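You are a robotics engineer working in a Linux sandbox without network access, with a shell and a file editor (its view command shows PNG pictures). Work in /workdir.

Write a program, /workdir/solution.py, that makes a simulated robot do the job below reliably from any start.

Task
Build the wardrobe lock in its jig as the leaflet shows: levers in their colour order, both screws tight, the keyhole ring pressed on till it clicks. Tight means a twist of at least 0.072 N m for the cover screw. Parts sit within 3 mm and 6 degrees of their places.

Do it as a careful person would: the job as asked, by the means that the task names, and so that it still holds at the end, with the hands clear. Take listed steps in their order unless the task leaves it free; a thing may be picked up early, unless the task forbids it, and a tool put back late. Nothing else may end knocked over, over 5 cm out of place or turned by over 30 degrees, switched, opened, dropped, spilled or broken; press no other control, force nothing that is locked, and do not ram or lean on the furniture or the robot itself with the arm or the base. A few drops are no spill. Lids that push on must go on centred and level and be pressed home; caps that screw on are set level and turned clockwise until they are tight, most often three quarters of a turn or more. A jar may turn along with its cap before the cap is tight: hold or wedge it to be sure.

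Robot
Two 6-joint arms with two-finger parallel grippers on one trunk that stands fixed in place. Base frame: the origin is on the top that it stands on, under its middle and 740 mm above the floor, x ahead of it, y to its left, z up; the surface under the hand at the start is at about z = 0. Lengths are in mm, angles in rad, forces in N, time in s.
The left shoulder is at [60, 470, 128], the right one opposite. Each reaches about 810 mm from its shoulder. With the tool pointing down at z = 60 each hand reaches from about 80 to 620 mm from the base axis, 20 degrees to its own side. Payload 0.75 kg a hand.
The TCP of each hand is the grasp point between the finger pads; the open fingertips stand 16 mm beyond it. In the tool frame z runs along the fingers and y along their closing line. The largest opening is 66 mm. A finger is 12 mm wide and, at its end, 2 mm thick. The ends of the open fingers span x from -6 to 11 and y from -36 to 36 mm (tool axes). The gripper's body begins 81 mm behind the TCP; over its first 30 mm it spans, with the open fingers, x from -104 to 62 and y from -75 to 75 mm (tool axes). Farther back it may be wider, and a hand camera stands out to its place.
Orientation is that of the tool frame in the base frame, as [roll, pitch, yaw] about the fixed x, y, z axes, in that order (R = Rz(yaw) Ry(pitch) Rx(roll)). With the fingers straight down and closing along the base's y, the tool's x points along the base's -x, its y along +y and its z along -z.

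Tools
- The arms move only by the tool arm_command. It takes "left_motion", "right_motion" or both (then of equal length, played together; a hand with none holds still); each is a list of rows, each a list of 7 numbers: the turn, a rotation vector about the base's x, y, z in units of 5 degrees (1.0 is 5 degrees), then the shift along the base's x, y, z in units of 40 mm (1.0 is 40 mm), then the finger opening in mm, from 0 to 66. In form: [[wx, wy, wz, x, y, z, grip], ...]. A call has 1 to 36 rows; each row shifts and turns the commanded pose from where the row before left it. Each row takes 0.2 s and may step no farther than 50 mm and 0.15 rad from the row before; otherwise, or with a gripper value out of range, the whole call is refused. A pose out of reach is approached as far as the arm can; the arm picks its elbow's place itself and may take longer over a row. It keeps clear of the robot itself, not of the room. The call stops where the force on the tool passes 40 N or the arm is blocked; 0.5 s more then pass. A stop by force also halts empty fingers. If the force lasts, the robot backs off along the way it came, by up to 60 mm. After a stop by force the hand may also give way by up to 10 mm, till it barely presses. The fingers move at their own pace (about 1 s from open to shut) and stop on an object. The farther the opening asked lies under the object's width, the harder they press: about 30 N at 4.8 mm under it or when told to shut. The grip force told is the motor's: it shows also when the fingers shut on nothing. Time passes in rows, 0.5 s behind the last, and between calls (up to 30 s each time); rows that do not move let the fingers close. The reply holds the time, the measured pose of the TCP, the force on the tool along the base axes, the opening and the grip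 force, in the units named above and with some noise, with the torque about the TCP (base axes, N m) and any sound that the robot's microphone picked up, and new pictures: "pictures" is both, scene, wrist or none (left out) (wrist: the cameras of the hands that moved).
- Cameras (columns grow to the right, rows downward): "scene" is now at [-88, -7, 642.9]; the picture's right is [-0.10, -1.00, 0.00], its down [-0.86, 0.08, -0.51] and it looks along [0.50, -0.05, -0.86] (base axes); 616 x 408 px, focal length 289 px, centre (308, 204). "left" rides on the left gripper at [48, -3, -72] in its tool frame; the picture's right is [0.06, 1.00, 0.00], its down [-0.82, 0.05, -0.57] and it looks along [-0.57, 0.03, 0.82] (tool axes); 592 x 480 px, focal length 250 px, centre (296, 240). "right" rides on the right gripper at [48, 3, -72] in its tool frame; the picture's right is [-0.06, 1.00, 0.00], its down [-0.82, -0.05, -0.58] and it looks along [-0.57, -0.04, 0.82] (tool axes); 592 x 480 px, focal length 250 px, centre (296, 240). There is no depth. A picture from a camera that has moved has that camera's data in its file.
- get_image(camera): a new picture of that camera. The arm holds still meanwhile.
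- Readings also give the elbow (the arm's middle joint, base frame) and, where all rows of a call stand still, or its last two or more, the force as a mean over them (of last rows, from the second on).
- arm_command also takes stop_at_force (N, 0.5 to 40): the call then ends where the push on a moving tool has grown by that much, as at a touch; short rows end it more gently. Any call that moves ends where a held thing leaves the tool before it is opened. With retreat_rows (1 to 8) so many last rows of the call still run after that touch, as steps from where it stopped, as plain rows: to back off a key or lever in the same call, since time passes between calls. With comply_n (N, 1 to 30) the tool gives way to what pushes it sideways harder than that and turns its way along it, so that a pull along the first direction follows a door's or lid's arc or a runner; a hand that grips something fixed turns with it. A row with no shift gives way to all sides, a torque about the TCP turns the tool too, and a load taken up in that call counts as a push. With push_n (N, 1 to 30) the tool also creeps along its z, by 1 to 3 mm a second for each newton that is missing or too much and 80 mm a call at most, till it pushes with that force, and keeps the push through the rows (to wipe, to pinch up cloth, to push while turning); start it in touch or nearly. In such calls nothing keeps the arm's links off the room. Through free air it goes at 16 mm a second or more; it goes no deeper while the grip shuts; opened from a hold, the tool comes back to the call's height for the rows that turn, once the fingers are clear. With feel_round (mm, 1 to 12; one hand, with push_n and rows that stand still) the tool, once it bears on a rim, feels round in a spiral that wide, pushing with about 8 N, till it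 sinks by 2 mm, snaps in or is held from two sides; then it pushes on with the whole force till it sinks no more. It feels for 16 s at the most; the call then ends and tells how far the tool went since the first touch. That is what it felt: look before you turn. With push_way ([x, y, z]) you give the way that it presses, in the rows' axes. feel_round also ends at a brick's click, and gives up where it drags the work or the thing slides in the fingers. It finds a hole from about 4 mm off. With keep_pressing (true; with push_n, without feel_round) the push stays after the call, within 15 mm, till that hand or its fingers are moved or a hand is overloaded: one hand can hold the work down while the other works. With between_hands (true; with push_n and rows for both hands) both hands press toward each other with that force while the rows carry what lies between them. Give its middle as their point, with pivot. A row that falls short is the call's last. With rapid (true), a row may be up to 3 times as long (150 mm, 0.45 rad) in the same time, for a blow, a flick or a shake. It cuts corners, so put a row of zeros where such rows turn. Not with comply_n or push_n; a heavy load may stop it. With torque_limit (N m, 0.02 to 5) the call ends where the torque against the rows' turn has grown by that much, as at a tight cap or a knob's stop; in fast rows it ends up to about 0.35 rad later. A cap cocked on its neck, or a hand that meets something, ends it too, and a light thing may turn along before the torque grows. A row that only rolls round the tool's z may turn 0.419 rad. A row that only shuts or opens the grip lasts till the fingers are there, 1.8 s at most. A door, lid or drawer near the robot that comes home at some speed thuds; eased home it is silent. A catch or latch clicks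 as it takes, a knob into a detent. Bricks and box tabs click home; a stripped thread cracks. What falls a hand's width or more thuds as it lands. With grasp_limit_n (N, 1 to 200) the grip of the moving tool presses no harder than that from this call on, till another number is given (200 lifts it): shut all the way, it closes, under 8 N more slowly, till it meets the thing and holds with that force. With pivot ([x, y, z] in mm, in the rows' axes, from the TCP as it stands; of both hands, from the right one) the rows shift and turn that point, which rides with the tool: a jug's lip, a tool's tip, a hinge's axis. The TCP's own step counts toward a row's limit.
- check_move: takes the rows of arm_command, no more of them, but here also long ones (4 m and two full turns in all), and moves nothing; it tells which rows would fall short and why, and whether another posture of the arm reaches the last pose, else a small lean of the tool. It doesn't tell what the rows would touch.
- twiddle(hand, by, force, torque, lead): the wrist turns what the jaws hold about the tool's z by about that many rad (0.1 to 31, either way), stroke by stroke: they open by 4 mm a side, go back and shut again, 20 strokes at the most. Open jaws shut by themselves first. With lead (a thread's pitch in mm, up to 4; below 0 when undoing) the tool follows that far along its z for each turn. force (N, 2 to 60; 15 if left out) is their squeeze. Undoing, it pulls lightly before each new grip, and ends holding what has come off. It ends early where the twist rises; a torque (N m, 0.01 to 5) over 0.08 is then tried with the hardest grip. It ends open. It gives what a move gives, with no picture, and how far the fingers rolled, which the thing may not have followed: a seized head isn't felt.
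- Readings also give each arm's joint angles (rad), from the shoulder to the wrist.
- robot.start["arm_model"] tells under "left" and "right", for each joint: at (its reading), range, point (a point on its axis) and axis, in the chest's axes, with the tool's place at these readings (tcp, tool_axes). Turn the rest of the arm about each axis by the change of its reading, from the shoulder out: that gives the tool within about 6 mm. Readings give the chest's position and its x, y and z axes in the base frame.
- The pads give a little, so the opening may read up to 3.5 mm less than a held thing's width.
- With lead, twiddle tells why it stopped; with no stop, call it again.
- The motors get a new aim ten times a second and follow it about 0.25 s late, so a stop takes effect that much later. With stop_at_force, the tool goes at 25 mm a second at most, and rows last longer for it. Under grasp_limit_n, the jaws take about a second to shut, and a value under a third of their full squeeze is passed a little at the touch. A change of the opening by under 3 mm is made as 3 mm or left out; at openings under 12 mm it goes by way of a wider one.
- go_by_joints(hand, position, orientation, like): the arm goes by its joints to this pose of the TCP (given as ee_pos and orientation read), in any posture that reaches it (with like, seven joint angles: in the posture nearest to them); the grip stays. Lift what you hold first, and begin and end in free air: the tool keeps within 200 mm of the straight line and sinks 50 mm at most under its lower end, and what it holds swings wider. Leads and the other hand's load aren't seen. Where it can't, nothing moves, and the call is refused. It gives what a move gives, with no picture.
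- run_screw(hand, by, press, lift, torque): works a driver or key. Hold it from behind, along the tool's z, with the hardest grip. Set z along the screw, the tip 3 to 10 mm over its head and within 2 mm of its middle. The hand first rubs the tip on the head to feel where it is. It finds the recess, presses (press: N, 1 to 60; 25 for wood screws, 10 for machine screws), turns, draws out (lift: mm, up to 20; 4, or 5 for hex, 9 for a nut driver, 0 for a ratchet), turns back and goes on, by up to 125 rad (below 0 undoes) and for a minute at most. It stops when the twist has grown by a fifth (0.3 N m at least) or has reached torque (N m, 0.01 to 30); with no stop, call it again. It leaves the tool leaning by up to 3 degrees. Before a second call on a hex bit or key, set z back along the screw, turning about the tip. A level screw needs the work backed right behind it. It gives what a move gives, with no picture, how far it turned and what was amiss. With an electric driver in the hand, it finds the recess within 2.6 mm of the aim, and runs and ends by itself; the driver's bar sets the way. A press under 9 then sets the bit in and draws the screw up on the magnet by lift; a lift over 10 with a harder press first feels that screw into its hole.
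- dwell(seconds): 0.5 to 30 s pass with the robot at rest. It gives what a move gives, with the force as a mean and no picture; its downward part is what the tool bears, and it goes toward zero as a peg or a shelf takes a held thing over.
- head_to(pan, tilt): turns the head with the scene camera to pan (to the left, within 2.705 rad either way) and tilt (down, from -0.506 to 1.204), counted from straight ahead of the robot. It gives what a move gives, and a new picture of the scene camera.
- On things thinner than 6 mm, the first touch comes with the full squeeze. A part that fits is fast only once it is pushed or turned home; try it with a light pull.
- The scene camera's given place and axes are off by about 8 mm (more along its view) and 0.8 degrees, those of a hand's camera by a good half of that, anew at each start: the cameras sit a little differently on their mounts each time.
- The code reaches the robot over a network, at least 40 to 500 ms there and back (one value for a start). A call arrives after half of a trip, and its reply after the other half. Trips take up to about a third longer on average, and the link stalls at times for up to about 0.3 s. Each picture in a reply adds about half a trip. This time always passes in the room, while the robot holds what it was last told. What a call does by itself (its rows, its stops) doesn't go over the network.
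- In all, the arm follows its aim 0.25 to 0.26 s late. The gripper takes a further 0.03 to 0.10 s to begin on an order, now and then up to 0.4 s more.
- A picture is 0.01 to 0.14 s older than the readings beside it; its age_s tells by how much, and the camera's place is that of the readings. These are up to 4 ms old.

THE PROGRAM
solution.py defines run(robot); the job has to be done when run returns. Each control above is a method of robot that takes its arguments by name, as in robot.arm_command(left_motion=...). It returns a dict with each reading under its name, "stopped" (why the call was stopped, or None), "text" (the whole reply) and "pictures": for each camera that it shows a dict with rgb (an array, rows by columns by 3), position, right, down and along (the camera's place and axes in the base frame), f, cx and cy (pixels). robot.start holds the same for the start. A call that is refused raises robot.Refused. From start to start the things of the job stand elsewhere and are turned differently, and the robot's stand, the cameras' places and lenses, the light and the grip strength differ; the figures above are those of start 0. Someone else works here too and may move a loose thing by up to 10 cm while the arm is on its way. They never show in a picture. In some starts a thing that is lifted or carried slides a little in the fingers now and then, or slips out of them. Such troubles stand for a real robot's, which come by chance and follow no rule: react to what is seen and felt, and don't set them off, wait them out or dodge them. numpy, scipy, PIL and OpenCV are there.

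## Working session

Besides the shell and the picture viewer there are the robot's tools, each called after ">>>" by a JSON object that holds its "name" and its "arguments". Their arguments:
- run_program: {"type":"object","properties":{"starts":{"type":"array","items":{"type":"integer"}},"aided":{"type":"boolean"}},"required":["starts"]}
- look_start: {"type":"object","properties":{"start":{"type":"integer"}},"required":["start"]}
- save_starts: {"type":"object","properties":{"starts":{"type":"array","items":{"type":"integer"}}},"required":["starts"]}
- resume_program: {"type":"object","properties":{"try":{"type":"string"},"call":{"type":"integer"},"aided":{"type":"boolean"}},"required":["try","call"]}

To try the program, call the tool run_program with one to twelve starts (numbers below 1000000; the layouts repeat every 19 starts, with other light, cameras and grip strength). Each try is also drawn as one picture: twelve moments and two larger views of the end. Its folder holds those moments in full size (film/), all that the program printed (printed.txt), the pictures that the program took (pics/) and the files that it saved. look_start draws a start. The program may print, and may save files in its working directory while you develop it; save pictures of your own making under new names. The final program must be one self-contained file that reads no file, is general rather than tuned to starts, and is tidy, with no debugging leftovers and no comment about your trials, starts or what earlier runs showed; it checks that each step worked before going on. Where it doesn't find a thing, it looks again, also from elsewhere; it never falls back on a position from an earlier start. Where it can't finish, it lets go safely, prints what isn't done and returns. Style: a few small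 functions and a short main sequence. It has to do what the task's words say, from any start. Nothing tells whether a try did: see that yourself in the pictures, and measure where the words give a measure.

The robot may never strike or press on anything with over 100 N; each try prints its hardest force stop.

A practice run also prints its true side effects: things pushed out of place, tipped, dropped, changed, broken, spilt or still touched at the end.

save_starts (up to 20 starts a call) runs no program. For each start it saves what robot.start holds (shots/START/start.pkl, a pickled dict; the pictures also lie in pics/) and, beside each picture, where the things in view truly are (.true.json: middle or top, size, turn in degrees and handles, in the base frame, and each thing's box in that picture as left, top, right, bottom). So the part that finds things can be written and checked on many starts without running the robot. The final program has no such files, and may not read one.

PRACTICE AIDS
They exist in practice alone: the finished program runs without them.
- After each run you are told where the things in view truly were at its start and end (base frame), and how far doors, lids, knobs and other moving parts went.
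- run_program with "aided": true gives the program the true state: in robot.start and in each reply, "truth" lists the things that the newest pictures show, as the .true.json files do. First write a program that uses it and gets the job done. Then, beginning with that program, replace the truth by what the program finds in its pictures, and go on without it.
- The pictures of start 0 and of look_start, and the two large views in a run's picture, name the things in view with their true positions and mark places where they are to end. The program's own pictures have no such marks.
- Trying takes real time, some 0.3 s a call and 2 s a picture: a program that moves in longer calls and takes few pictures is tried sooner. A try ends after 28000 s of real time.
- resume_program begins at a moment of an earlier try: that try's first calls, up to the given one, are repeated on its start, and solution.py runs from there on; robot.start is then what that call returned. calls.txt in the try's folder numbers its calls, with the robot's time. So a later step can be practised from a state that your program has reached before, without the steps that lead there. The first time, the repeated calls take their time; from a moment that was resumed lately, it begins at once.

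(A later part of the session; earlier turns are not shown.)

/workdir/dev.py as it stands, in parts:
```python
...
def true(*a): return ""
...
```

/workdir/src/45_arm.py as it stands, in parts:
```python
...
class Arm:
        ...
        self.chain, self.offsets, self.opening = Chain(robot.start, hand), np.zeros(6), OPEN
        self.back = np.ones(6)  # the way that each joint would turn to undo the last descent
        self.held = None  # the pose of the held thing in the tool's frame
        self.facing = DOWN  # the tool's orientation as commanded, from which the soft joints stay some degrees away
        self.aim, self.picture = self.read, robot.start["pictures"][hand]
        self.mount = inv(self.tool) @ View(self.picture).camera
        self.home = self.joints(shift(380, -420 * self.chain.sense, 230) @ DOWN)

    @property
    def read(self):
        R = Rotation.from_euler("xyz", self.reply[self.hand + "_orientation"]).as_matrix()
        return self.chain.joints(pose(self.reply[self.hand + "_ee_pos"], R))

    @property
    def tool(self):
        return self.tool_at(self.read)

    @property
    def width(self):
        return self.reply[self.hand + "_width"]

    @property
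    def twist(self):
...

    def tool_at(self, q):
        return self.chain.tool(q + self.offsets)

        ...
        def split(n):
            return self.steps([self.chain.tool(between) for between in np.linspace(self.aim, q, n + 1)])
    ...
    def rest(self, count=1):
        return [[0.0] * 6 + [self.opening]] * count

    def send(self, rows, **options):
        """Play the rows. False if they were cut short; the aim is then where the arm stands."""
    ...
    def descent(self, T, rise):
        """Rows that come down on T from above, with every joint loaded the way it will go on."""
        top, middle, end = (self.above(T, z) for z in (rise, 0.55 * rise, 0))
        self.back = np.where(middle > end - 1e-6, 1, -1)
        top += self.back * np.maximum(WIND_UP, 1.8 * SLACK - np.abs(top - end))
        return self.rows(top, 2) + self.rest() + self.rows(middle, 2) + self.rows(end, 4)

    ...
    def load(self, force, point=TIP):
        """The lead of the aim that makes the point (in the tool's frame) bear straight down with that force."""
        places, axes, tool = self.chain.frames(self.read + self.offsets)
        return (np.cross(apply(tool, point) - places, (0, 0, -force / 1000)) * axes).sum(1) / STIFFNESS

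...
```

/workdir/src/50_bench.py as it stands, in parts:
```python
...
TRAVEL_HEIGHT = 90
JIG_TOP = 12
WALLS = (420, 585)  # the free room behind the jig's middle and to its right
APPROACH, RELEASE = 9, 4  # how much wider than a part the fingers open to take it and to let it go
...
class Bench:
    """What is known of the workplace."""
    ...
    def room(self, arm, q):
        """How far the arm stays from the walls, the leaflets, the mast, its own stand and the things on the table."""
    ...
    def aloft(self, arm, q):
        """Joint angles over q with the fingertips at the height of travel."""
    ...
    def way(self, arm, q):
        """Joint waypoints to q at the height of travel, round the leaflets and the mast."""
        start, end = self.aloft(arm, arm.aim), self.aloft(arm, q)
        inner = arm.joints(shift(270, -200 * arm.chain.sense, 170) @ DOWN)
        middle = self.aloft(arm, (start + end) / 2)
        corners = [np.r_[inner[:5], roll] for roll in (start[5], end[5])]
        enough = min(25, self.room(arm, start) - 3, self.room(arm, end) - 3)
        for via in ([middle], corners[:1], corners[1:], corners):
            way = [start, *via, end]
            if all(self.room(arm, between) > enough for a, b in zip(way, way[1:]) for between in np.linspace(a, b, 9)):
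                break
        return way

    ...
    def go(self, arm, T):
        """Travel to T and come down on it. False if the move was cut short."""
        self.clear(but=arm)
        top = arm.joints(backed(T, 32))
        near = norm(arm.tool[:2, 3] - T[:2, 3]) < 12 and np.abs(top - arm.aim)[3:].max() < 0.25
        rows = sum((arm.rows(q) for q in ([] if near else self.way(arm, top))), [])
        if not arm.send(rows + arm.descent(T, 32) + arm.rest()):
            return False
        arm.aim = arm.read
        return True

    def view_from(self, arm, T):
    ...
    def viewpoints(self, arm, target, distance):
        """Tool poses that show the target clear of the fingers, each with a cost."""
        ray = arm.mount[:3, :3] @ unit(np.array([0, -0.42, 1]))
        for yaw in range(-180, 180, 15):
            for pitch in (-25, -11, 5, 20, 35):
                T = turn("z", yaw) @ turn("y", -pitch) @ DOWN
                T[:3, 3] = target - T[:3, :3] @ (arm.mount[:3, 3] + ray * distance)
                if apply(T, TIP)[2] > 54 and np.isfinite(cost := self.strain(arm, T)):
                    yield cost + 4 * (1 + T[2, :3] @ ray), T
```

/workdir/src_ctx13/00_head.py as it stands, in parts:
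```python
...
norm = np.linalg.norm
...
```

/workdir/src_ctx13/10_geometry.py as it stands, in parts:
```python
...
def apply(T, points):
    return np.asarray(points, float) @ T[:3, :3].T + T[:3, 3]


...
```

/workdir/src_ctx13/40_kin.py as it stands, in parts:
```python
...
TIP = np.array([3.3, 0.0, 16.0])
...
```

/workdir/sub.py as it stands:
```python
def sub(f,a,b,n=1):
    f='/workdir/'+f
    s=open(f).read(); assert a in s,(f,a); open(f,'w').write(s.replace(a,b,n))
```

```bash
cd /workdir && cp -r src src_ctx14 && cat hooks.py lim.py n.sh s.sh && cat src/55_calibrate.py src/40_kin.py && ls runs | tail -12
```

```text
# ---- development hooks
import pickle, time, traceback, os
np.set_printoptions(precision=1, suppress=True, linewidth=170)
LOG = dict(looks=[], truth={}, notes=[], marks={}, moves=[])
CALLS, SIM, WALL, LIMIT = [0], [0], time.time(), [1e9]
def note(*a):
    line = '%d/%d ' % (CALLS[0], len(LOG['looks']) - 1) + ' '.join('%.2f' % x if isinstance(x, float) else str(np.array(x) if isinstance(x, list) else x) for x in a)
    LOG['notes'].append(line)
def _truths(part):
    key = {'case': 'lock case', 'bolt': 'lock bolt', 'cover': 'lock cover', 'screwdriver': 'cross screwdriver'}.get(part.name, 'cover screw' if 'screw' in part.name else part.name.replace(' lever', ' lock lever'))
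    return [t for t in LOG.get('now') or [] if t['name'] == key]
def true(part): return [(t['centre'], t['yaw'], t['tilt']) for t in _truths(part)].__repr__().replace('.0', '')
def err(part, T):
    p = part.shape.points; c = apply(T, (p.min(0) + p.max(0)) / 2 + [0, 0, -1 if part.shape is COVER or 'lever' in part.name else 0])
    return min([c - t['centre'] for t in _truths(part)], key=norm, default=c)
def state(bench):
    return dict(jig=bench.jig, leaflets=bench.leaflets, built={p.name: T for p, T in bench.built.items()},
                arms=[(a.offsets, a.mount, a.aim, a.opening) for a in bench.arms], views=[v.index for v in bench.views], lock_views=[v.index for v in bench.lock_views], call=CALLS[0])
def checkpoint(bench, name):
    LOG['marks'][name] = state(bench); note('==== done', name, 'wall %.0f cpu %.0f sim %.0f' % (time.time() - WALL, time.process_time(), SIM[0]))
class Spy:
    def __init__(s, robot): s._r = robot; s.start = robot.start; s.Refused = robot.Refused; s.note(robot.start)
    def note(s, r):
        if r.get('pictures') and 'truth' in r: LOG['now'] = r['truth']
    def __getattr__(s, name):
        def call(**k):
            r = getattr(s._r, name)(**k); CALLS[0] += 1; s.note(r); assert time.time() - WALL < LIMIT[0], 'dev time limit'; SIM[0] = r.get('time_s', SIM[0])
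            if r['stopped'] or 'out of reach' in r['text']: note('   !!', name, r['stopped'], [l for l in r['text'].split('\n') if 'out of reach' in l].__repr__())
            for l in r['text'].split('\n'):
                if l.startswith(('sound', 'heard')) or 'microphone' in l: note('   ))', l)
            return r
        return call
def restore(robot, run, mark, parts):
    L = pickle.load(open('/workdir/runs/%s/log.pkl' % run, 'rb')); S = L['marks'][mark]
    b = Bench(SimpleNamespace(start=L['start'])); b.robot = robot; b.jig, b.leaflets = S['jig'], S['leaflets']
    LOG['start'] = L['start']; LOG['bench'] = b
    for a, (a.offsets, a.mount, a.aim, a.opening) in [(a, x) for a, x in zip(b.arms, S['arms'])]: a.robot, a.reply = robot, robot.start; a.aim, a.opening = a.read, min(66, a.width)
    b.built = {p: S['built'][p.name] for p in parts if p.name in S['built']}
    for i in S['views'] + S['lock_views']:
        l = L['looks'][i]; LOG['looks'].append(l)
        v = View(dict(rgb=cv2.imdecode(l['jpg'], 1), f=l['f'], cx=296, cy=240, right=[1, 0, 0], down=[0, 1, 0], along=[0, 0, 1], position=[0, 0, 0]), l['camera'])
        mask_fingers(v, l['tool'], l['width']); v.index = len(LOG['looks']) - 1; v.tool, v.arm = l['tool'], b.arms[l['h'] == 'left']
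        (b.views if i in S['views'] else b.lock_views).append(v)
    return b
_look = Arm.look
def look(self):
    v = _look(self)
    LOG['looks'].append(dict(h=self.hand, call=CALLS[0], jpg=cv2.imencode('.jpg', self.picture['rgb'], [cv2.IMWRITE_JPEG_QUALITY, 96, cv2.IMWRITE_JPEG_SAMPLING_FACTOR, cv2.IMWRITE_JPEG_SAMPLING_FACTOR_444])[1], f=self.picture['f'], camera=v.camera, tool=self.tool, width=self.width, truth=LOG.get('now')))
    v.index = len(LOG['looks']) - 1
    return v
Arm.look = look
_send = Arm.send
def send(self, rows, **k):
    aim = self.aim.copy(); ok = _send(self, rows, **k); r = self.reply
    LOG['moves'].append((CALLS[0], self.hand, ok and 'push_n' not in k, aim, self.read, r[self.hand + '_contact_force'], r[self.hand + '_wrist_torque'], self.width, r[self.hand + '_grasp_force']))
    return ok
Arm.send = send
_run = run
def run(robot):
    t = time.process_time(); LOG['start'] = robot.start
    try: _run(Spy(robot))
    except Exception: print(traceback.format_exc()[-400:])
    print('cpu %.0f' % (time.process_time() - t), 'looks', len(LOG['looks']), 'calls', CALLS[0])
    if 'bench' in LOG: LOG['end'] = state(LOG.pop('bench'))
    pickle.dump(LOG, open('log.pkl', 'wb')); open('notes.txt', 'w').write('\n'.join(LOG['notes']) + '\n')
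def screws(): return str([(t['centre'], t['yaw'], t['tilt']) for t in LOG.get('now') or [] if 'screw' in t['name'] and 'cross' not in t['name'] and t['centre'][2] > 20]).replace('.0', '')
def extra(r): return ' | '.join(l for l in r['text'].split('\n') if not l.startswith(('time_s', 'left_', 'right_', 'chest', 'head', 'left joints', 'right joints')))
def tw(T): return to_twist(T) * [1, 1, 1, 57.3, 57.3, 57.3]

LIMIT[0] = 10000
#!/bin/bash
# n.sh run from-pattern [exclude] [count]
awk "/$2/{f=1} f" runs/$1/notes.txt | grep -Ev "${3:-XXXX}" | sed 's/  */ /g; s/\[ /[/g; s/ \]/]/g; s/stopped in row.*the torque grew.*/TQ/; s/the force on the tool passed its limit at/FORCE/; s/(the readings are from.*//; s/approached as far as the arm can//' | cut -c1-170 | head -${4:-1000}
#!/bin/bash
# s.sh run from [count]: compact notes for the screw phase
./n.sh $1 "$2" "settle|down \[| miss |scraped| held | plan | hover |${4:-XXXX}" 2000 | sed 's/ wall.*sim/ sim/; s/\[(\[/[/; s/)\]//; s/, /,/g' | cut -c1-135 | awk '/touch|part way/{l=$0; sub(/^[^ ]* (touch|part way) /,"",l); printf "%s%s; ", ($2=="touch"?"T" substr($1,1,index($1,"/")-1) ": ":""), l; n=1; next} /spun/{printf "w%s ", $3; n=1; next} /rolled/{printf "r%s ", $NF; n=1; next} {if(n)print ""; n=0; print}' | head -${3:-60}


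# ---------------------------------------------------------------- getting to know the bench

def read_scene(bench):
    """Find the jig's middle and the leaflets' feet in a picture from the head."""
    for pan, tilt in ((0, 1.0), (0.3, 0.9), (-0.3, 1.1)):
        view = View(bench.robot.head_to(pan=pan, tilt=tilt)["pictures"]["scene"])
        grid = np.stack(np.meshgrid(np.arange(0, 720, 3), np.arange(-480, 480, 3), [0], indexing="ij"), -1)[:, :, 0]
        warmth = view.sample(view.tint, view.project(grid))[..., 0]
        near = (grid[..., 0] < 450) & (np.abs(grid[..., 1]) < 300)
        warmth -= np.percentile(warmth[near], 60)
        blue = cv2.blur(-warmth.clip(-1, 0), (53, 31)) * near
        if blue.max() > 0.4:
            middle = grid[blue > 0.95 * blue.max()].mean(0)
            pale = (warmth < -0.22) & (grid[..., 0] > middle[0] + 110)
            pale = cv2.morphologyEx(pale.astype("u1"), cv2.MORPH_CLOSE, np.ones((3, 3)))
            pale = cv2.morphologyEx(pale, cv2.MORPH_OPEN, np.ones((9, 51)))
            feet = grid[pale.argmax(0), np.arange(grid.shape[1]), :2][pale.any(0)]
            bench.leaflets = np.vstack([bench.leaflets, feet[::4]])
            return shift(*middle[:2], JIG_TOP)
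    raise Unfinished("the jig was not found")


def adjust(bench, sightings, guess):
    """Fit the jig's pose and each arm's joint offsets and camera mount to the sightings of the jig."""
    about = pose(TIP)
    sigma = np.r_[spread(30, 0.3, 0.05, 8), np.tile(np.r_[0.015, 0.012, 0.012, [0.04] * 3, spread(0.3, 0.3, 0.2, 0.2)], 2)]

    def assume(x):
        x = x * sigma
        bench.jig = guess @ from_twist(x[:6])
        for arm, own in zip(bench.arms, x[6:].reshape(2, 12)):
            arm.offsets, arm.mount = own[:6], about @ from_twist(own[6:]) @ inv(about) @ arm.mount_by_fingers

    def misfit(x):
        assume(x)
        return np.concatenate([weight @ to_twist(inv(bench.jig) @ arm.tool_at(q) @ arm.mount @ seen)
                               for arm, q, seen, weight in sightings] + [x])

    assume(least_squares(misfit, np.zeros(len(sigma)), loss="soft_l1", f_scale=2, ftol=1e-3).x)


def sight_jig(bench, view, first):
    """The jig's fit in the view. An arm's first sighting is sought widely."""
    fit = locate([view], JIG, [bench.jig @ turn("z", a) for a in (-2, 0, 2)], 16, spread(8, 8, 3, 3), heights=(-6, 0, 6))
    if first:
        turned = [bench.jig @ turn("z", a) for a in range(0, 360, 5)]
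        fit = locate([view], JIG, turned, 60, spread(12, 12, 5, 5), keep=6)
    for _ in range(3 if first else int(fit.score < 0.7)):
        leaning = [fit.T @ turn("x", a) @ turn("y", b) for a in (-4, 0, 4) for b in (-4, 0, 4)]
        fit = max(fit, locate([view], JIG, leaning, 16, spread(8, 8, 3, 3), heights=(-8, 0, 8)), key=lambda f: f.score)
    return fit


def calibrate(bench):
    """Look at the jig from several sides with each hand. This places the jig and corrects the arms."""
    rough = bench.jig = read_scene(bench)
    sightings, guess = [], None
    for arm in bench.arms:
        arm.mount_by_fingers = arm.mount
    for arm in bench.arms:
        nominal, mounts, taken, good = arm.mount, [], [], 0
        choices = [c for d in (185, 230) for c in bench.viewpoints(arm, bench.jig[:3, 3], d) if c[0] < 2.5]
        while good < 6:
            if len(taken) == 12 or not choices:
                raise Unfinished(f"the {arm.hand} hand's camera could not make out the jig")
            def novelty(choice):
                q = arm.joints(choice[1])
                return min([norm((q - other) * (3, 2, 2, 2.5, 2.5, 1)) for other in taken], default=0) - 0.4 * choice[0]
            bench.go(arm, max(choices, key=novelty)[1])
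            taken.append(arm.read)
            arm.look()
            mounts.append(find_mount(arm.picture, nominal, arm.width))
            arm.mount = arm.mount_by_fingers = max(mounts, key=lambda mount: mount[1])[0]
            view = arm.view()
            fit = sight_jig(bench, view, first=good == 0)
            if fit.score > 0.58 and fit.count > 100:
                covariance = inv(fit.information + 1e-3 * np.eye(6)) + np.diag(spread(0.15, 0.15, 0.05, 0.05) ** 2)
                sightings.append((arm, arm.read, inv(view.camera) @ fit.T, np.linalg.cholesky(inv(covariance)).T))
                guess = shift(*fit.T[:2, 3], JIG_TOP) @ turn("z", yaw_of(fit.T)) if guess is None else guess
                adjust(bench, sightings, guess)
                good += 1
    bench.leaflets += (bench.jig - rough)[:2, 3].clip(-20, 20)


def survey(bench, distance=300):
    """Take pictures until the whole table in front of the robot has been seen."""
    spots = np.stack(np.meshgrid(np.arange(-40, 560, 20), np.arange(-500, 370, 20), [0]), -1).reshape(-1, 3)
    spots = spots[bench.before_leaflets(spots) & (norm(spots, axis=1) > 70) & (norm(spots - bench.arms[0].chain.shoulder, axis=1) > 190)]
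    bench.views = []
    for arm in bench.arms:
        bench.clear(but=arm)
        arm.grip(OPEN)
        own = spots[spots[:, 1] * arm.chain.sense < 15]
        probe, choices = arm.view(), []
        for target in own[bench.dice.choice(len(own), 14)]:
            for cost, T in sorted(bench.viewpoints(arm, target, distance), key=lambda choice: choice[0])[:12]:
                probe.camera = T @ arm.mount
                seen = probe.sees(own) & (norm(own - probe.eye, axis=1) < 1.3 * min(distance, probe.eye[2]))
                choices.append((seen, T))
        unseen = np.ones(len(own), bool)
        for _ in range(8):
            seen, T = max(choices, key=lambda choice: (choice[0] & unseen).sum())
            if (seen & unseen).sum() < 3:
                break
            bench.views.append(bench.view_from(arm, T))
            unseen &= ~seen
    return bench.views


# ---------------------------------------------------------------- kinematics

TIP = np.array([3.3, 0.0, 16.0])
DOWN = turn("y", 180)


def spin_z(a):
    c, s = np.cos(a), np.sin(a)
    return np.array([[c, -s, 0], [s, c, 0], [0, 0, 1]])


def spin_y(a):
    c, s = np.cos(a), np.sin(a)
    return np.array([[c, 0, s], [0, 1, 0], [-s, 0, c]])


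class Chain:
    """An arm's six joints: waist, shoulder, elbow and a spherical wrist."""

    def __init__(self, start, hand):
        model = start["arm_model"][hand]
        points = np.array(model["point"]) + start["chest position"]
        self.shoulder, elbow, wrist = points[1], points[3], points[5]
        self.sense = np.sign(model["axis"][0][2])
        self.upper, self.fore = norm(elbow - self.shoulder), norm(wrist - elbow)
        self.hand = norm(np.array(model["tcp"]) + start["chest position"] - wrist)
        upper = elbow - self.shoulder
        out = np.cross(model["axis"][1], (0, 0, 1))
        self.crank = np.arctan2(upper @ out, upper[2]) - model["at"][1]

    def frames(self, q):
        """The joints' places and axes, and the tool's pose."""
        s = self.sense
        waist = spin_z(s * q[0])
        elbow = self.shoulder + waist @ spin_y(q[1] + self.crank)[:, 2] * self.upper
        fore = waist @ spin_y(q[1] + q[2])
        wrist = elbow + fore[:, 2] * self.fore
        rolled = fore @ spin_z(s * q[3])
        R = rolled @ spin_y(q[4]) @ spin_z(s * q[5])
        places = np.array([self.shoulder, self.shoulder, elbow, wrist, wrist, wrist])
        axes = np.array([(0, 0, s), waist[:, 1], waist[:, 1], s * fore[:, 2], rolled[:, 1], s * R[:, 2]])
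        return places, axes, pose(wrist + R[:, 2] * self.hand, R)

    def tool(self, q):
        return self.frames(q)[2]

    def joints(self, T, roll=0.0):
        """The elbow-up joint angles for a tool pose, with the last one nearest to roll."""
        d = T[:3, 3] - T[:3, 2] * self.hand - self.shoulder
        bearing, reach, a, b = np.arctan2(d[1], d[0]), norm(d), self.upper, self.fore
        bend = np.arccos(np.clip((reach ** 2 - a ** 2 - b ** 2) / (2 * a * b), -1, 1))
        lean = np.arctan2(norm(d[:2]), d[2]) - np.arctan2(b * np.sin(bend), a + b * np.cos(bend))
        W = (spin_z(bearing) @ spin_y(lean + bend)).T @ T[:3, :3]
        s = self.sense
        last = s * np.arctan2(W[2, 1], -W[2, 0])
        return np.array([s * bearing, lean - self.crank, bend + self.crank, s * np.arctan2(W[1, 2], W[0, 2]),
                         np.arccos(np.clip(W[2, 2], -1, 1)), roll + (last - roll + np.pi) % (2 * np.pi) - np.pi])
072_start27
072_start32
072_start33
073_start24
074_start20
074_start24
074_start25
074_start26
074_start30
074_start31
074_start35
074_start37
```

```bash
cd /workdir && python tscr.py 074 | cut -c1-260
```

```text
rt20 1 523 l10 t59 BAD[(38, 79)] h [-2.77] -0,-2:9.5
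rt20 2 628 r-50 t79 BAD[(38, 78)] h [4.4, 3.6] -1,-4:0.6 -1,1:2.6 -0,-1:5.3
rt20 1 792 l45 t14 BAD[(39, 76)] h [2.16] -2,-3:1.4 -1,-1:2.4 0,-0:3.1 1,1:4.6
rt20 1 852 r40 t3 slip h [4.28] -1,-3:0.1 -1,0:1.9
rt24 1 462 l40 t4 OK h [7.06] -0,-2:0.1 -0,-0:5.0
rt24 2 532 r45 t0 slip h [5.26] -1,-4:-0.0 -1,1:2.1
rt25 1 524 l40 t5 BAD[(38, 64)] h [3.67] 1,3:0.3 -0,-4:0.8 2,-2:1.7 3,-1:3.8
rt25 1 588 r40 t2 OK h [5.95] -2,-3:0.0 -1,-0:5.5
rt25 2 649 l45 t2 OK h [6.39, 5.9] -1,-2:0.2 -1,1:2.4 -1,-1:2.3 0,0:6.0
rt26 1 618 r50 t1 OK h [2.9] -2,-3:0.6 -0,2:2.9 1,1:4.5
rt26 2 688 l45 t0 OK h [3.09] -2,-3:0.4 -2,1:2.4 -1,-2:5.1
rt30 1 457 l40 t2 OK h [4.2] -0,-2:0.2 -0,-1:5.2
rt30 2 541 r45 t0 OK h [5.78] -1,-3:0.0 -1,3:-0.1 1,-1:2.1 0,1:5.2
rt31 1 666 l45 t2 BAD[(42, 0)] h [7.58] -4,-3:3.5
rt31 1 702 r-0 t4 BAD[(38, 46)] h [2.34, 2.24] 0,1:1.3 -1,-0:1.3 1,1:1.3 -2,-2:3.4
rt31 1 821 r40 t5 OK h [4.01, 3.4] -1,-2:0.4 1,2:0.6 0,1:5.9
rt31 2 922 r50 t0 OK h [4.34] -3,-3:-0.0 -2,5:2.0 -1,-0:5.8
rt35 1 793 r45 t3 BAD[(38, 64)] h [4.44] -2,-3:0.0 0,2:0.7 1,-2:3.4
rt35 1 848 r40 t3 BAD[(38, 63)] h [4.04] -2,-3:0.0 -2,1:2.5 -1,-2:3.1 -1,1:6.3
rt35 1 903 r40 t3 BAD[(38, 74)] h [7.35, 6.87] -0,-2:0.4 1,2:5.3
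rt35 1 983 l40 t5 OK h [6.14] -0,-2:-0.0 -0,-1:5.7
rt35 2 1040 r40 t3 OK h [6.77] -1,-2:0.2 -2,1:2.5 -1,0:5.9
rt37 1 541 r40 t2 BAD[(38, 37)] h [2.73] -0,-3:0.9 6,0:6.1
rt37 1 589 r40 t5 BAD[(38, 46)] h [5.3] -2,-2:-0.0 2,1:1.4 6,-1:6.6
rt37 1 646 r40 t7 BAD[(37, 25)] h [4.01] -3,-3:-0.0 2,1:4.8
rt37 1 694 r40 t17 BAD[(38, 63)] h [6.98] -1,2:0.4 -3,-0:1.8 -4,0:2.7 -7,-1:5.4
rt37 1 763 l40 t2 OK h [4.29] -0,-2:0.1 -1,1:5.2
rt37 2 832 l45 t0 OK h [4.01] -2,4:0.1 -1,-1:2.3 0,2:2.6 1,-0:4.0
```

```bash
cd /workdir && grep -n "robot's body" runs/074_start*/notes.txt | cut -c1-330 | head -20; cat res.py cases.py | head -80
```

```text
runs/074_start20/notes.txt:191:440/102    !! arm_command None ["right hand out of reach, approached as far as the arm can: row 6 (row 6: the arm would meet the robot's body; short by 14.0 mm and 0.035 rad)"]
runs/074_start20/notes.txt:192:442/103    !! arm_command None ["right hand out of reach, approached as far as the arm can: row 2 (row 2: the arm would meet the robot's body; short by 35.0 mm and 0.105 rad)"]
runs/074_start20/notes.txt:193:444/103    !! arm_command None ["right hand out of reach, approached as far as the arm can: row 2 (row 2: the arm would meet the robot's body; short by 34.0 mm and 0.105 rad)"]
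runs/074_start20/notes.txt:194:447/104    !! arm_command None ["right hand out of reach, approached as far as the arm can: row 2 (row 2: the arm would meet the robot's body; short by 34.0 mm and 0.105 rad)"]
runs/074_start20/notes.txt:195:450/105    !! arm_command None ["right hand out of reach, approached as far as the arm can: row 2 (row 2: the arm would meet the robot's body; short by 35.0 mm and 0.105 rad)"]
runs/074_start20/notes.txt:196:453/106    !! arm_command None ["right hand out of reach, approached as far as the arm can: row 2 (row 2: the arm would meet the robot's body; short by 35.0 mm and 0.105 rad)"]
runs/074_start20/notes.txt:197:457/107    !! arm_command None ["right hand out of reach, approached as far as the arm can: row 2 (row 2: the arm would meet the robot's body; short by 36.0 mm and 0.105 rad)"]
runs/074_start20/notes.txt:201:470/108    !! arm_command None ["right hand out of reach, approached as far as the arm can: row 2 (row 2: the arm would meet the robot's body; short by 34.0 mm and 0.105 rad)"]
runs/074_start20/notes.txt:204:473/109    !! arm_command None ["right hand out of reach, approached as far as the arm can: row 2 (row 2: the arm would meet the robot's body; short by 35.0 mm and 0.105 rad)"]
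runs/074_start20/notes.txt:205:476/110    !! arm_command None ["right hand out of reach, approached as far as the arm can: row 2 (row 2: the arm would meet the robot's body; short by 35.0 mm and 0.105 rad)"]
runs/074_start20/notes.txt:208:483/111    !! arm_command None ["right hand out of reach, approached as far as the arm can: row 2 (row 2: the arm would meet the robot's body; short by 35.0 mm and 0.105 rad)"]
runs/074_start20/notes.txt:210:487/112    !! arm_command None ["right hand out of reach, approached as far as the arm can: row 2 (row 2: the arm would meet the robot's body; short by 35.0 mm and 0.105 rad)"]
runs/074_start20/notes.txt:211:489/113    !! arm_command None ["right hand out of reach, approached as far as the arm can: row 2 (row 2: the arm would meet the robot's body; short by 35.0 mm and 0.105 rad)"]
runs/074_start20/notes.txt:214:491/114    !! arm_command None ["right hand out of reach, approached as far as the arm can: row 2 (row 2: the arm would meet the robot's body; short by 35.0 mm and 0.105 rad)"]
runs/074_start20/notes.txt:218:496/115    !! arm_command None ["right hand out of reach, approached as far as the arm can: row 2 (row 2: the arm would meet the robot's body; short by 34.0 mm and 0.105 rad)"]
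runs/074_start20/notes.txt:219:498/116    !! arm_command None ["right hand out of reach, approached as far as the arm can: row 2 (row 2: the arm would meet the robot's body; short by 35.0 mm and 0.105 rad)"]
runs/074_start20/notes.txt:222:502/117    !! arm_command None ["right hand out of reach, approached as far as the arm can: row 2 (row 2: the arm would meet the robot's body; short by 35.0 mm and 0.105 rad)"]
runs/074_start20/notes.txt:227:512/118    !! arm_command None ["right hand out of reach, approached as far as the arm can: row 2 (row 2: the arm would meet the robot's body; short by 35.0 mm and 0.105 rad)"]
runs/074_start20/notes.txt:236:530/120    !! arm_command None ["right hand out of reach, approached as far as the arm can: row 2 (row 2: the arm would meet the robot's body; short by 34.0 mm and 0.105 rad)"]
runs/074_start20/notes.txt:238:533/121    !! arm_command None ["right hand out of reach, approached as far as the arm can: row 2 (row 2: the arm would meet the robot's body; short by 34.0 mm and 0.105 rad)"]


# ---- resume (development only)
def _run(robot):
    parts = list_parts(); P = {p.name: p for p in parts + [DRIVER]}
    _, run, mark, names = min(CASES, key=lambda c: abs(c[0] - robot.start['time_s']))
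    note('resume', run); LIMIT[0] = time.time() - WALL + 1000
    bench = restore(robot, run, mark, parts)
    for arm in bench.arms: let_go(arm, OPEN) if arm.tool[2, 3] < 120 else 0
    for i, name in enumerate(names):
        part = P[name]
        if 'lever' in name: k = 4 + sum('lever' in p.name for p in bench.built); part = replace(part, seat=parts[k].seat, entry=parts[k].entry)
        install(bench, part, None if i else bench.jig @ part.seat)
CASES=[(1002,'069_start28','black lever',['cover'])]
```

```bash
cd /workdir && grep -c "robot's body" runs/07[0-4]_start*/notes.txt; python - <<'E'
import pickle, numpy as np
np.set_printoptions(precision=2, suppress=True, linewidth=170)
for run,lo,hi in (('074_start20',432,446),):
    L=pickle.load(open('runs/%s/log.pkl'%run,'rb'))
    for m in L['moves']:
        if lo<=m[0]<=hi: print(m[0],m[1],m[2],m[3],m[4])
    for l in L['looks'][98:105]: print(l['call'],l['h'],l['tool'][:3,3],l['tool'][:3,0])
E
grep -n "robot's body" runs/074_start25/notes.txt | cut -c1-200; cat dev.py | head -50
```

```text
runs/070_start28/notes.txt:0
runs/071_start28/notes.txt:0
runs/072_start19/notes.txt:0
runs/072_start20/notes.txt:0
runs/072_start22/notes.txt:0
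runs/072_start23/notes.txt:0
runs/072_start24/notes.txt:21
runs/072_start27/notes.txt:0
runs/072_start32/notes.txt:1
runs/072_start33/notes.txt:0
runs/073_start24/notes.txt:0
runs/074_start20/notes.txt:39
runs/074_start24/notes.txt:0
runs/074_start25/notes.txt:1
runs/074_start26/notes.txt:0
runs/074_start30/notes.txt:0
runs/074_start31/notes.txt:0
runs/074_start35/notes.txt:0
runs/074_start37/notes.txt:0
432 right True [0.49 0.16 1.41 0.11 1.68 0.79] [0.49 0.2  1.41 0.12 1.68 0.79]
434 right True [ 1.32  0.11  1.47 -0.2   1.57 -1.26] [ 1.31  0.15  1.41 -0.16  1.64 -1.29]
436 right True [ 0.1   0.18  1.38 -0.2   1.6  -1.19] [ 0.09  0.2   1.37 -0.2   1.61 -1.2 ]
438 right True [ 2.28  0.05  1.64 -0.27  1.77 -0.58] [ 2.31  0.03  1.61 -0.29  1.78 -0.56]
440 right False [ 1.15  0.41  1.13 -0.44  1.48 -1.69] [ 1.82  0.12  1.58 -0.2   1.65 -0.58]
442 right False [ 0.16 -0.12  1.7  -0.    1.56  0.16] [ 1.81  0.12  1.58 -0.2   1.65 -0.58]
443 left True [ 0.15 -0.12  1.7  -0.    1.56  0.15] [ 0.16 -0.09  1.69 -0.    1.56  0.15]
444 right False [ 0.16 -0.12  1.7  -0.    1.56  0.16] [ 1.81  0.12  1.58 -0.2   1.65 -0.58]
445 left True [ 1.23  0.13  1.51 -0.2   1.91 -0.38] [ 1.23  0.12  1.51 -0.2   1.91 -0.39]
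431 right [ 170.22 -222.71  210.42] [-0.64 -0.64  0.42]
433 right [ 386.77 -277.74  205.04] [-0.94  0.26  0.22]
435 right [ 195.13 -112.49  220.89] [ 0.86 -0.48  0.17]
437 right [ 462.63 -478.66  217.79] [-0.25 -0.95  0.2 ]
439 right [ -98.59 -207.76  222.97] [ 0.88 -0.25  0.41]
441 right [  20.44 -128.71  191.42] [ 0.72 -0.62  0.3 ]
446 left [197.52 183.83 215.51] [0.   0.91 0.42]
188:458/108    !! arm_command None ["left hand out of reach, approached as far as the arm can: row 36 (row 36: the arm would meet the robot's body; short by 18.0 mm and 0.052 rad)"]
import glob,pickle,sys,json,time
for _f in sorted(glob.glob('/workdir/src/*.py')):
    exec(compile(open(_f).read(),_f,'exec'))
from ds import *
np.set_printoptions(precision=2,suppress=True,linewidth=160)
def overlay(view,items,s=3,box=None,others=(),label=None,margin=15):
    im=view.rgb; allp=[]
    for shape,T in items:
        P,t=visible_edges(view,shape,T,others)
        if len(P): allp.append(view.project(apply(T,P)))
    allp=np.vstack(allp) if allp else np.array([[0,0],[591,479.]])
    if box is None:
        x0,y0=np.maximum(allp.min(0)-margin,0).astype(int); x1,y1=np.minimum(allp.max(0)+margin,im.shape[1::-1]).astype(int)
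    else: x0,y0,x1,y1=box
    if s>20: s=s/max(x1-x0,y1-y0)
    c=crop(im,x0,y0,x1,y1,s,label,0,0.7)
    for u,v in allp:
        cv2.circle(c,(int((u-x0+.5)*s*16-8),int((v-y0+.5)*s*16-8)),12,(255,0,0),-1,cv2.LINE_AA,4)
    return c
def bundle(make,params,free,obs,iters=8,reaches=(3,2,1.5,1,1,.8,.7,.7),psig=1.0):
    """obs: list of [view,T]; refines params and poses"""
    p0=dict(params)
    for it in range(iters):
        reach=reaches[min(it,len(reaches)-1)]
        sh=make(params); eps=1e-4
        shs=[make({**params,k:params[k]+eps}) for k in free]
        n=len(free); H=np.eye(n)/psig**2; g=np.array([p0[k]-params[k] for k in free])/psig**2
        back=[];sc=[]
        for o in obs:
            view,T=o[:2]
            f=fit_edges([view],sh,T,spread(10,10,5,5),reaches=(reach,reach)); T=o[1]=f.T; sc.append(f.score)
            eye=apply(inv(T),view.eye); P,t=sh.edges(eye)
            keep=view.sees(apply(T,P))&(norm(np.cross(t,unit(P-eye)),axis=1)>.25)&~sh.hides(P,eye)
            off,st,J=edge_terms(view,P[keep],t[keep],T,reach)
            K=[]
            for s2 in shs:
                P2,_=s2.edges(eye)
                K.append(((P2-P)[keep]/eps*J[:,:3]).sum(1) if len(P2)==len(P) else np.zeros(keep.sum()))
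            K=np.array(K).T; w=st/(1+(off/(.6*reach))**2)**2
            A=J.T*w@J+np.diag(1/spread(10,10,5,5)**2); B=J.T*w@K
            H+=K.T*w@K-B.T@np.linalg.solve(A,B); g+=K.T@(w*off)-B.T@np.linalg.solve(A,J.T@(w*off))
            back.append((A,B,J.T@(w*off)))
        d=np.linalg.solve(H,g)
        for k,x in zip(free,d): params[k]+=x
        for o,(A,B,b) in zip(obs,back): o[1]=o[1]@from_twist(np.linalg.solve(A,b-B@d))
    print('scores',np.array(sc)); sd=np.sqrt(np.diag(inv(H)))
    print(', '.join(f'{k}={params[k]:.2f}({s:.2f})' for k,s in zip(free,sd)))
    return params
def rough_mask(view):
    g=cv2.GaussianBlur(view.rgb.astype('f4').max(2),(0,0),1)
```

```bash
cd /workdir && sed -n 50,120p dev.py && python - <<'E'
from dev import *
L=pickle.load(open('runs/074_start20/log.pkl','rb'))
b=Bench(SimpleNamespace(start=L['start'])); S=L['end']; b.jig,b.leaflets=S['jig'],S['leaflets']
a=b.arms[0]
for q in ([1.45,-.12,1.7,0,1.56,0],[1.45,-.2,1.95,0,1.4,0],[1.45,-.3,1.9,0,1.55,0],[1.45,-.35,1.9,0,1.6,0],[1.82,0.12,1.58,-0.2,1.65,-0.58]):
    q=np.array(q); print(a.tool_at(q)[:3,3], b.room(a,q))
import glob,json
mx=[]
for f in sorted(glob.glob('shots/*/pics/*scene.true.json'))[:40]:
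    t=json.load(open(f)); t=t['things'] if isinstance(t,dict) else t
    r=[(round(min(np.arctan2(c[1]+470,c[0]-60),np.arctan2(470-c[1],c[0]-60)) if abs(c[1])<60 else np.arctan2(470-abs(c[1]),c[0]-60),2),x['name'],c) for x in t for c in [x.get('centre') or x.get('top') or [300,0,0]]]
    mx.append((max(r),f.split('/')[1]))
for m in sorted(mx)[-8:]: print(m)
E
```

```text
    g=cv2.GaussianBlur(view.rgb.astype('f4').max(2),(0,0),1)
    m=np.zeros(g.shape,'u1')
    cv2.fillPoly(m,[np.array([[0,215],[215,175],[222,215],[140,480],[0,480]]),np.array([[592,225],[365,180],[358,220],[440,480],[592,480]])],1)
    view.free=1-m
    return view
def multi(v,sh,T,r=8,n=1,sig=spread(8,6,3,4),reaches=(10,7,5,4,3,2,1.5,1.5),yaws=(0,)):
    best=None
    for dx in np.linspace(-r,r,2*n+1):
      for dy in np.linspace(-r,r,2*n+1):
       for a in yaws:
        f=fit_edges([v],sh,shift(dx,dy,0)@T@turn('z',a),sig,reaches=reaches)
        if best is None or f.score>best.score: best=f
    return best
def V(r): return rough_mask(View(r['pictures'][r['h']]))
def toolT(r,h): return pose(r[h+'_ee_pos'],Rotation.from_euler('xyz',r[h+'_orientation']).as_matrix())
def nominal(r,h): return inv(toolT(r,h))@View(r['pictures'][h]).camera
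def HV(r,mount,h=None,tool=None):
    h=h or r['h']; tool=toolT(r,h) if tool is None else tool
    v=View(r['pictures'][h],tool@mount); mask_fingers(v,tool,r[h+'_width']); return v
JIGS={0:(300,-80),1:(200,20),2:(250,-80),3:(250,-30),4:(200,20),5:(250,-30),6:(250,-30),7:(250,-30),8:(250,-130),9:(250,-30),10:(300,20),11:(300,20),12:(300,-80),13:(200,20),14:(200,20),15:(250,20),16:(300,-80),17:(250,-130),18:(250,20)}
RUNS=sorted(glob.glob('/workdir/runs/01[23]_start*'))
def look_view(l):
    rgb=cv2.imdecode(l['jpg'],1)
    v=View(dict(rgb=rgb,f=l['f'],cx=296,cy=240,right=[1,0,0],down=[0,1,0],along=[0,0,1],position=[0,0,0]),l['camera'])
    mask_fingers(v,l['tool'],l['width']); v.tool=l['tool']; v.h=l['h']; return v
def LD(run): return pickle.load(open(run+'/log.pkl','rb'))
def note(*a): pass
def err(*a): pass
def true(*a): return ""
def bench_of(run,mark='end'):
    L=LD('/workdir/runs/'+run); S=L['end'] if mark=='end' else L['marks'][mark]; P={p.name:p for p in list_parts()}
    b=Bench(SimpleNamespace(start=L['start'])); b.jig,b.leaflets=S['jig'],S['leaflets']
    for a,x in zip(b.arms,S['arms']): a.offsets,a.mount,a.aim,a.opening=x
    b.built={P[n]:T for n,T in S['built'].items()}
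    return b,L,P
def show(run,idx,cols=4,s=.8,box=None):
    L=LD('/workdir/runs/'+run); ims=[]
    for i in idx:
        im=cv2.imdecode(L['looks'][i]['jpg'],1); x0,y0,x1,y1=box or (0,0,592,480)
        ims.append(crop(im,x0,y0,x1,y1,s,i,0))
    return ims
[  98.89 -149.13  230.38] 64.30064866649883
[  95.12 -180.14  180.54] 40.03368429326429
[  92.01 -205.8   223.61] 9.729775142754306
[  90.19 -220.79  236.64] -5.322640234764435
[  11.48 -119.67  188.5 ] 19.990160950954788
((np.float64(1.47), 'guide sleeve', [103.0, -35.0, 9.0]), '7')
((np.float64(1.49), 'keyhole ring', [79.0, -230.0, 4.0]), '5')
((np.float64(1.5), 'keyhole ring', [93.0, 29.0, 4.0]), '1')
((np.float64(1.52), 'guide sleeve', [73.0, 222.0, 9.0]), '4')
((np.float64(1.52), 'keyhole ring', [75.0, 188.0, 4.0]), '18')
((np.float64(1.53), 'keyhole ring', [78.0, -15.0, 4.0]), '14')
((np.float64(1.61), 'keyhole ring', [54.0, -306.0, 4.0]), '17')
((np.float64(1.76), 'key barrel', [10.0, 212.0, 14.0]), '13')
```

```bash
cd /workdir && python - <<'E'
from sub import sub
sub('src/50_bench.py','''        start, end = self.aloft(arm, arm.aim), self.aloft(arm, q)
''','''        start, end = self.aloft(arm, arm.aim), self.aloft(arm, q)
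        if arm.cramped:
            return [np.r_[at[0], DRAWN_IN, at[5]] for at in (start, end)] + [end]
''')
sub('src/50_bench.py','enough = min(25, self.room','enough = min(35, self.room')
sub('src/50_bench.py','''JIG_TOP = 12
''','''DRAWN_IN = (-0.22, 1.82, 0, 1.54)  # the middle joints' angles with which the hand passes the mast
JIG_TOP = 12
''')
sub('src/50_bench.py','if apply(T, TIP)[2] > 54 and np.isfinite','if T[0, 3] > 0 and apply(T, TIP)[2] > 54 and np.isfinite')
sub('src/50_bench.py','''        near = norm(arm.tool[:2, 3] - T[:2, 3]) < 12 and np.abs(top - arm.aim)[3:].max() < 0.25
        rows = sum((arm.rows(q) for q in ([] if near else self.way(arm, top))), [])
        if not arm.send(rows + arm.descent(T, 32) + arm.rest()):
            return False
        arm.aim = arm.read
        return True
''','''        for again in (False, True):
            near = norm(arm.tool[:2, 3] - T[:2, 3]) < 12 + 40 * again and np.abs(top - arm.aim)[3:].max() < 0.25
            if again and (near or not arm.cramped):
                break
            rows = sum((arm.rows(q) for q in ([] if near else self.way(arm, top))), [])
            if arm.send(rows + arm.descent(T, 32) + arm.rest()):
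                arm.aim = arm.read
                return True
        return False
''')
sub('src/45_arm.py','''    def tool_at(self, q):
''','''    @property
    def cramped(self):
        """Whether the last move was cut short because the robot would have met itself."""
        return "robot's body" in self.reply["text"]

    def tool_at(self, q):
''')
E
python - <<'E'
import pickle
L=pickle.load(open('/workdir/runs/074_start20/log.pkl','rb')); print(L['start'].keys()); print(repr(L['start'].get('text'))[:300])
E
./n.sh 074_start25 "second screw secured" "settle|down .|rolled" 60
```

```text
dict_keys(['stopped', 'text', 'time_s', 'left_ee_pos', 'left_orientation', 'left_contact_force', 'left_wrist_torque', 'left_width', 'left_grasp_force', 'left_joint angles', 'left_elbow', 'right_ee_pos', 'right_orientation', 'right_contact_force', 'right_wrist_torque', 'right_width', 'right_grasp_force', 'right_joint angles', 'right_elbow', 'chest position', 'chest axes', 'head pan, tilt', 'truth', 'pictures', 'arm_model'])
'time_s: 0.0\nleft_ee_pos: [302.1, 184.4, 250.8]\nleft_orientation: [3.133, -0.009, -3.142]\nleft_contact_force: [-0.3, -0.1, 0.2]\nleft_wrist_torque: [0.03, 0.02, 0.02]\nleft_width: 66.0\nleft_grasp_force: 0.1\nleft_joint angles: [0.866, 0.063, 0.0, 1.419, 0.002, 1.674, 0.866]\nleft_elbow: [111.1, 
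806/143 ==== done second screw secured wall 3074 cpu 122 sim 1672
811/145 inspect screwdriver False 0.62 tilt 86.43 [-12.1 0.1 -4.] 
812/145 plan right 6.65 87.00 [-7.3 -3.2 164.6] 31.30
815/146 hover 0.66 346 [1.5 0.1 -0.4]
822/146 grip 3.78 32.30 [0.5 -3.2 -8.8]
826/146 swung [2.1 -0.2 2.4 -0.2 0.8 0.4] 31.90
830/147 driver 0.57 92 [-114.4 6.4 131.4] [-3.9 1.1 8.9]
831/147 !! arm_command None ['right hand out of reach, : row 9 (row 9: joint 5 at its end (1 is at the shoulder); short by 9.0 mm and 0.052 rad)']
834/147 swung [1.3 -0.3 -0.5 -0.1 0.1 0.8] 31.20
838/148 driver 0.43 67 [-89.3 7. 147.3] [0.6 1. 9.]
841/148 swung [1. -0.4 0.5 -0. 0.1 0.5] 31.20
845/149 driver 0.48 103 [-116.7 -0.7 128.3] [-3.4 0.3 8.3]
846/149 !! arm_command None ['right hand out of reach, : row 9 (row 9: joint 5 at its end (1 is at the shoulder); short by 14.0 mm and 0.087 rad)']
849/149 swung [1.4 -1.3 1. -0.4 0.1 0.9] 31.20
853/150 driver 0.44 102 [-117. -0.5 127.9] [-3.5 0.3 8.2]
854/150 !! arm_command None ['right hand out of reach, : row 9 (row 9: joint 5 at its end (1 is at the shoulder); short by 16.0 mm and 0.105 rad)']
857/150 swung [1.3 -0.3 -0.3 -0.1 0.1 0.8] 31.20
861/151 driver 0.48 120 [-120.3 -6.7 126.3] [-4.2 -1.5 9.2]
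862/151 !! arm_command None ['right hand out of reach, : row 9 (row 9: joint 5 at its end (1 is at the shoulder); short by 4.0 mm and 0.035 rad)']
865/151 swung [1.5 -0.7 -0.4 -0.5 0.1 0.9] 31.20
869/152 driver 0.46 61 [-105.8 0.8 137.9] [-1.9 0.4 9.7]
872/152 swung [0.9 -0. 1. -0.1 0. 0.9] 31.50
876/153 driver 0.59 88 [-112.6 -5.8 132.1] [-2.8 -0.5 9.]
877/153 !! arm_command None ['right hand out of reach, : row 9 (row 9: joint 5 at its end (1 is at the shoulder); short by 9.0 mm and 0.052 rad)']
880/153 swung [1.3 -0.4 -0.1 -0.2 -0.2 0.8] 31.50
884/154 driver 0.58 87 [-112.2 1. 132.2] [-2.6 0.3 8.9]
885/154 !! arm_command None ['right hand out of reach, : row 9 (row 9: joint 5 at its end (1 is at the shoulder); short by 9.0 mm and 0.052 rad)']
888/154 swung [1.1 0.2 0.6 -0.1 -0. 0.9] 31.50
892/155 driver 0.57 96 [-111.9 6.5 132.4] [-2.6 1. 9.]
893/155 !! arm_command None ['right hand out of reach, : row 9 (row 9: joint 5 at its end (1 is at the shoulder); short by 8.0 mm and 0.052 rad)']
896/155 swung [0.8 -0.4 -0.1 -0.1 0. 0.9] 31.50
900/156 driver 0.60 96 [-112. 6.2 132.3] [-2.6 1. 8.9]
901/156 !! arm_command None ['right hand out of reach, : row 9 (row 9: joint 5 at its end (1 is at the shoulder); short by 9.0 mm and 0.052 rad)']
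904/156 swung [1.9 -0.5 -0.8 -0.1 -0. 0.9] 31.50
908/157 driver 0.59 95 [-112.4 6.5 132.2] [-2.7 1. 9.1]
909/157 !! arm_command None ['right hand out of reach, : row 9 (row 9: joint 5 at its end (1 is at the shoulder); short by 9.0 mm and 0.052 rad)']
912/157 swung [1.7 -0.7 0.6 -0.4 0. 0.9] 31.50
916/158 driver 0.58 99 [-112.5 6. 132.1] [-2.7 0.8 9.]
917/158 !! arm_command None ['right hand out of reach, : row 9 (row 9: joint 5 at its end (1 is at the shoulder); short by 9.0 mm and 0.052 rad)']
920/158 swung [1.1 -0. 0.3 -0. 0.2 0.8] 31.50
924/159 driver 0.55 96 [-111.6 6.9 132.9] [-2.6 1. 9.2]
925/159 !! arm_command None ['right hand out of reach, : row 9 (row 9: joint 5 at its end (1 is at the shoulder); short by 7.0 mm and 0.052 rad)']
928/159 swung [1.2 -0.3 0.1 0.1 0.1 0.9] 31.50
932/160 driver 0.61 95 [-112.4 1.7 132.3] [-2.7 0.3 9.1]
936/160 swung [-1.2 -0.3 0.6 -0.3 -0. 0.6] 26.00
944/162 refit screwdriver 0.19 tilt 87.05 [63.5 -13.2 -2.6] [([158, -379, 8], 165, 173)]
944/162 inspect screwdriver False 0.65 tilt 86.64 [-6.9 0.1 3.7] 
946/163 seated 0.87 off 1.18 askew 1.01 False [([253, -29, 34], -89, 0)]
950/165 refit screwdriver 0.70 tilt 86.57 [-7.7 -0.1 2.9] [([158, -379, 8], 165, 173)]
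951/165 plan right 2.81 71.00 [-7.4 1.6 162.4] 31.30
953/166 hover 0.65 350 [-0. -0.2 0.2]
958/166 grip -0.44 33.00 [0.5 -0.5 0.6]
962/166 swung [0.3 0. 13.2 -0.7 1.8 0.1] 31.70
966/167 driver 0.69 234 [8.3 0.7 168.9] [0.9 -0.3 4.1]
967/167 restated [-1.5 1.4 1.7 3. -1.7 -1.9]
969/168 driver 0.62 238 [10. 0.4 169.7] [0.6 -0.1 5.]
969/168 tip [0.8 -0.5 -0.1]
976/169 driver 0.64 237 [9.8 0.1 169.7] [0.6 -0.1 5.]
976/169 tip [-0.6 0.9 -0.1]
979/170 driver 0.67 237 [9.5 0.3 169.7] [0.6 -0.1 4.9]
```

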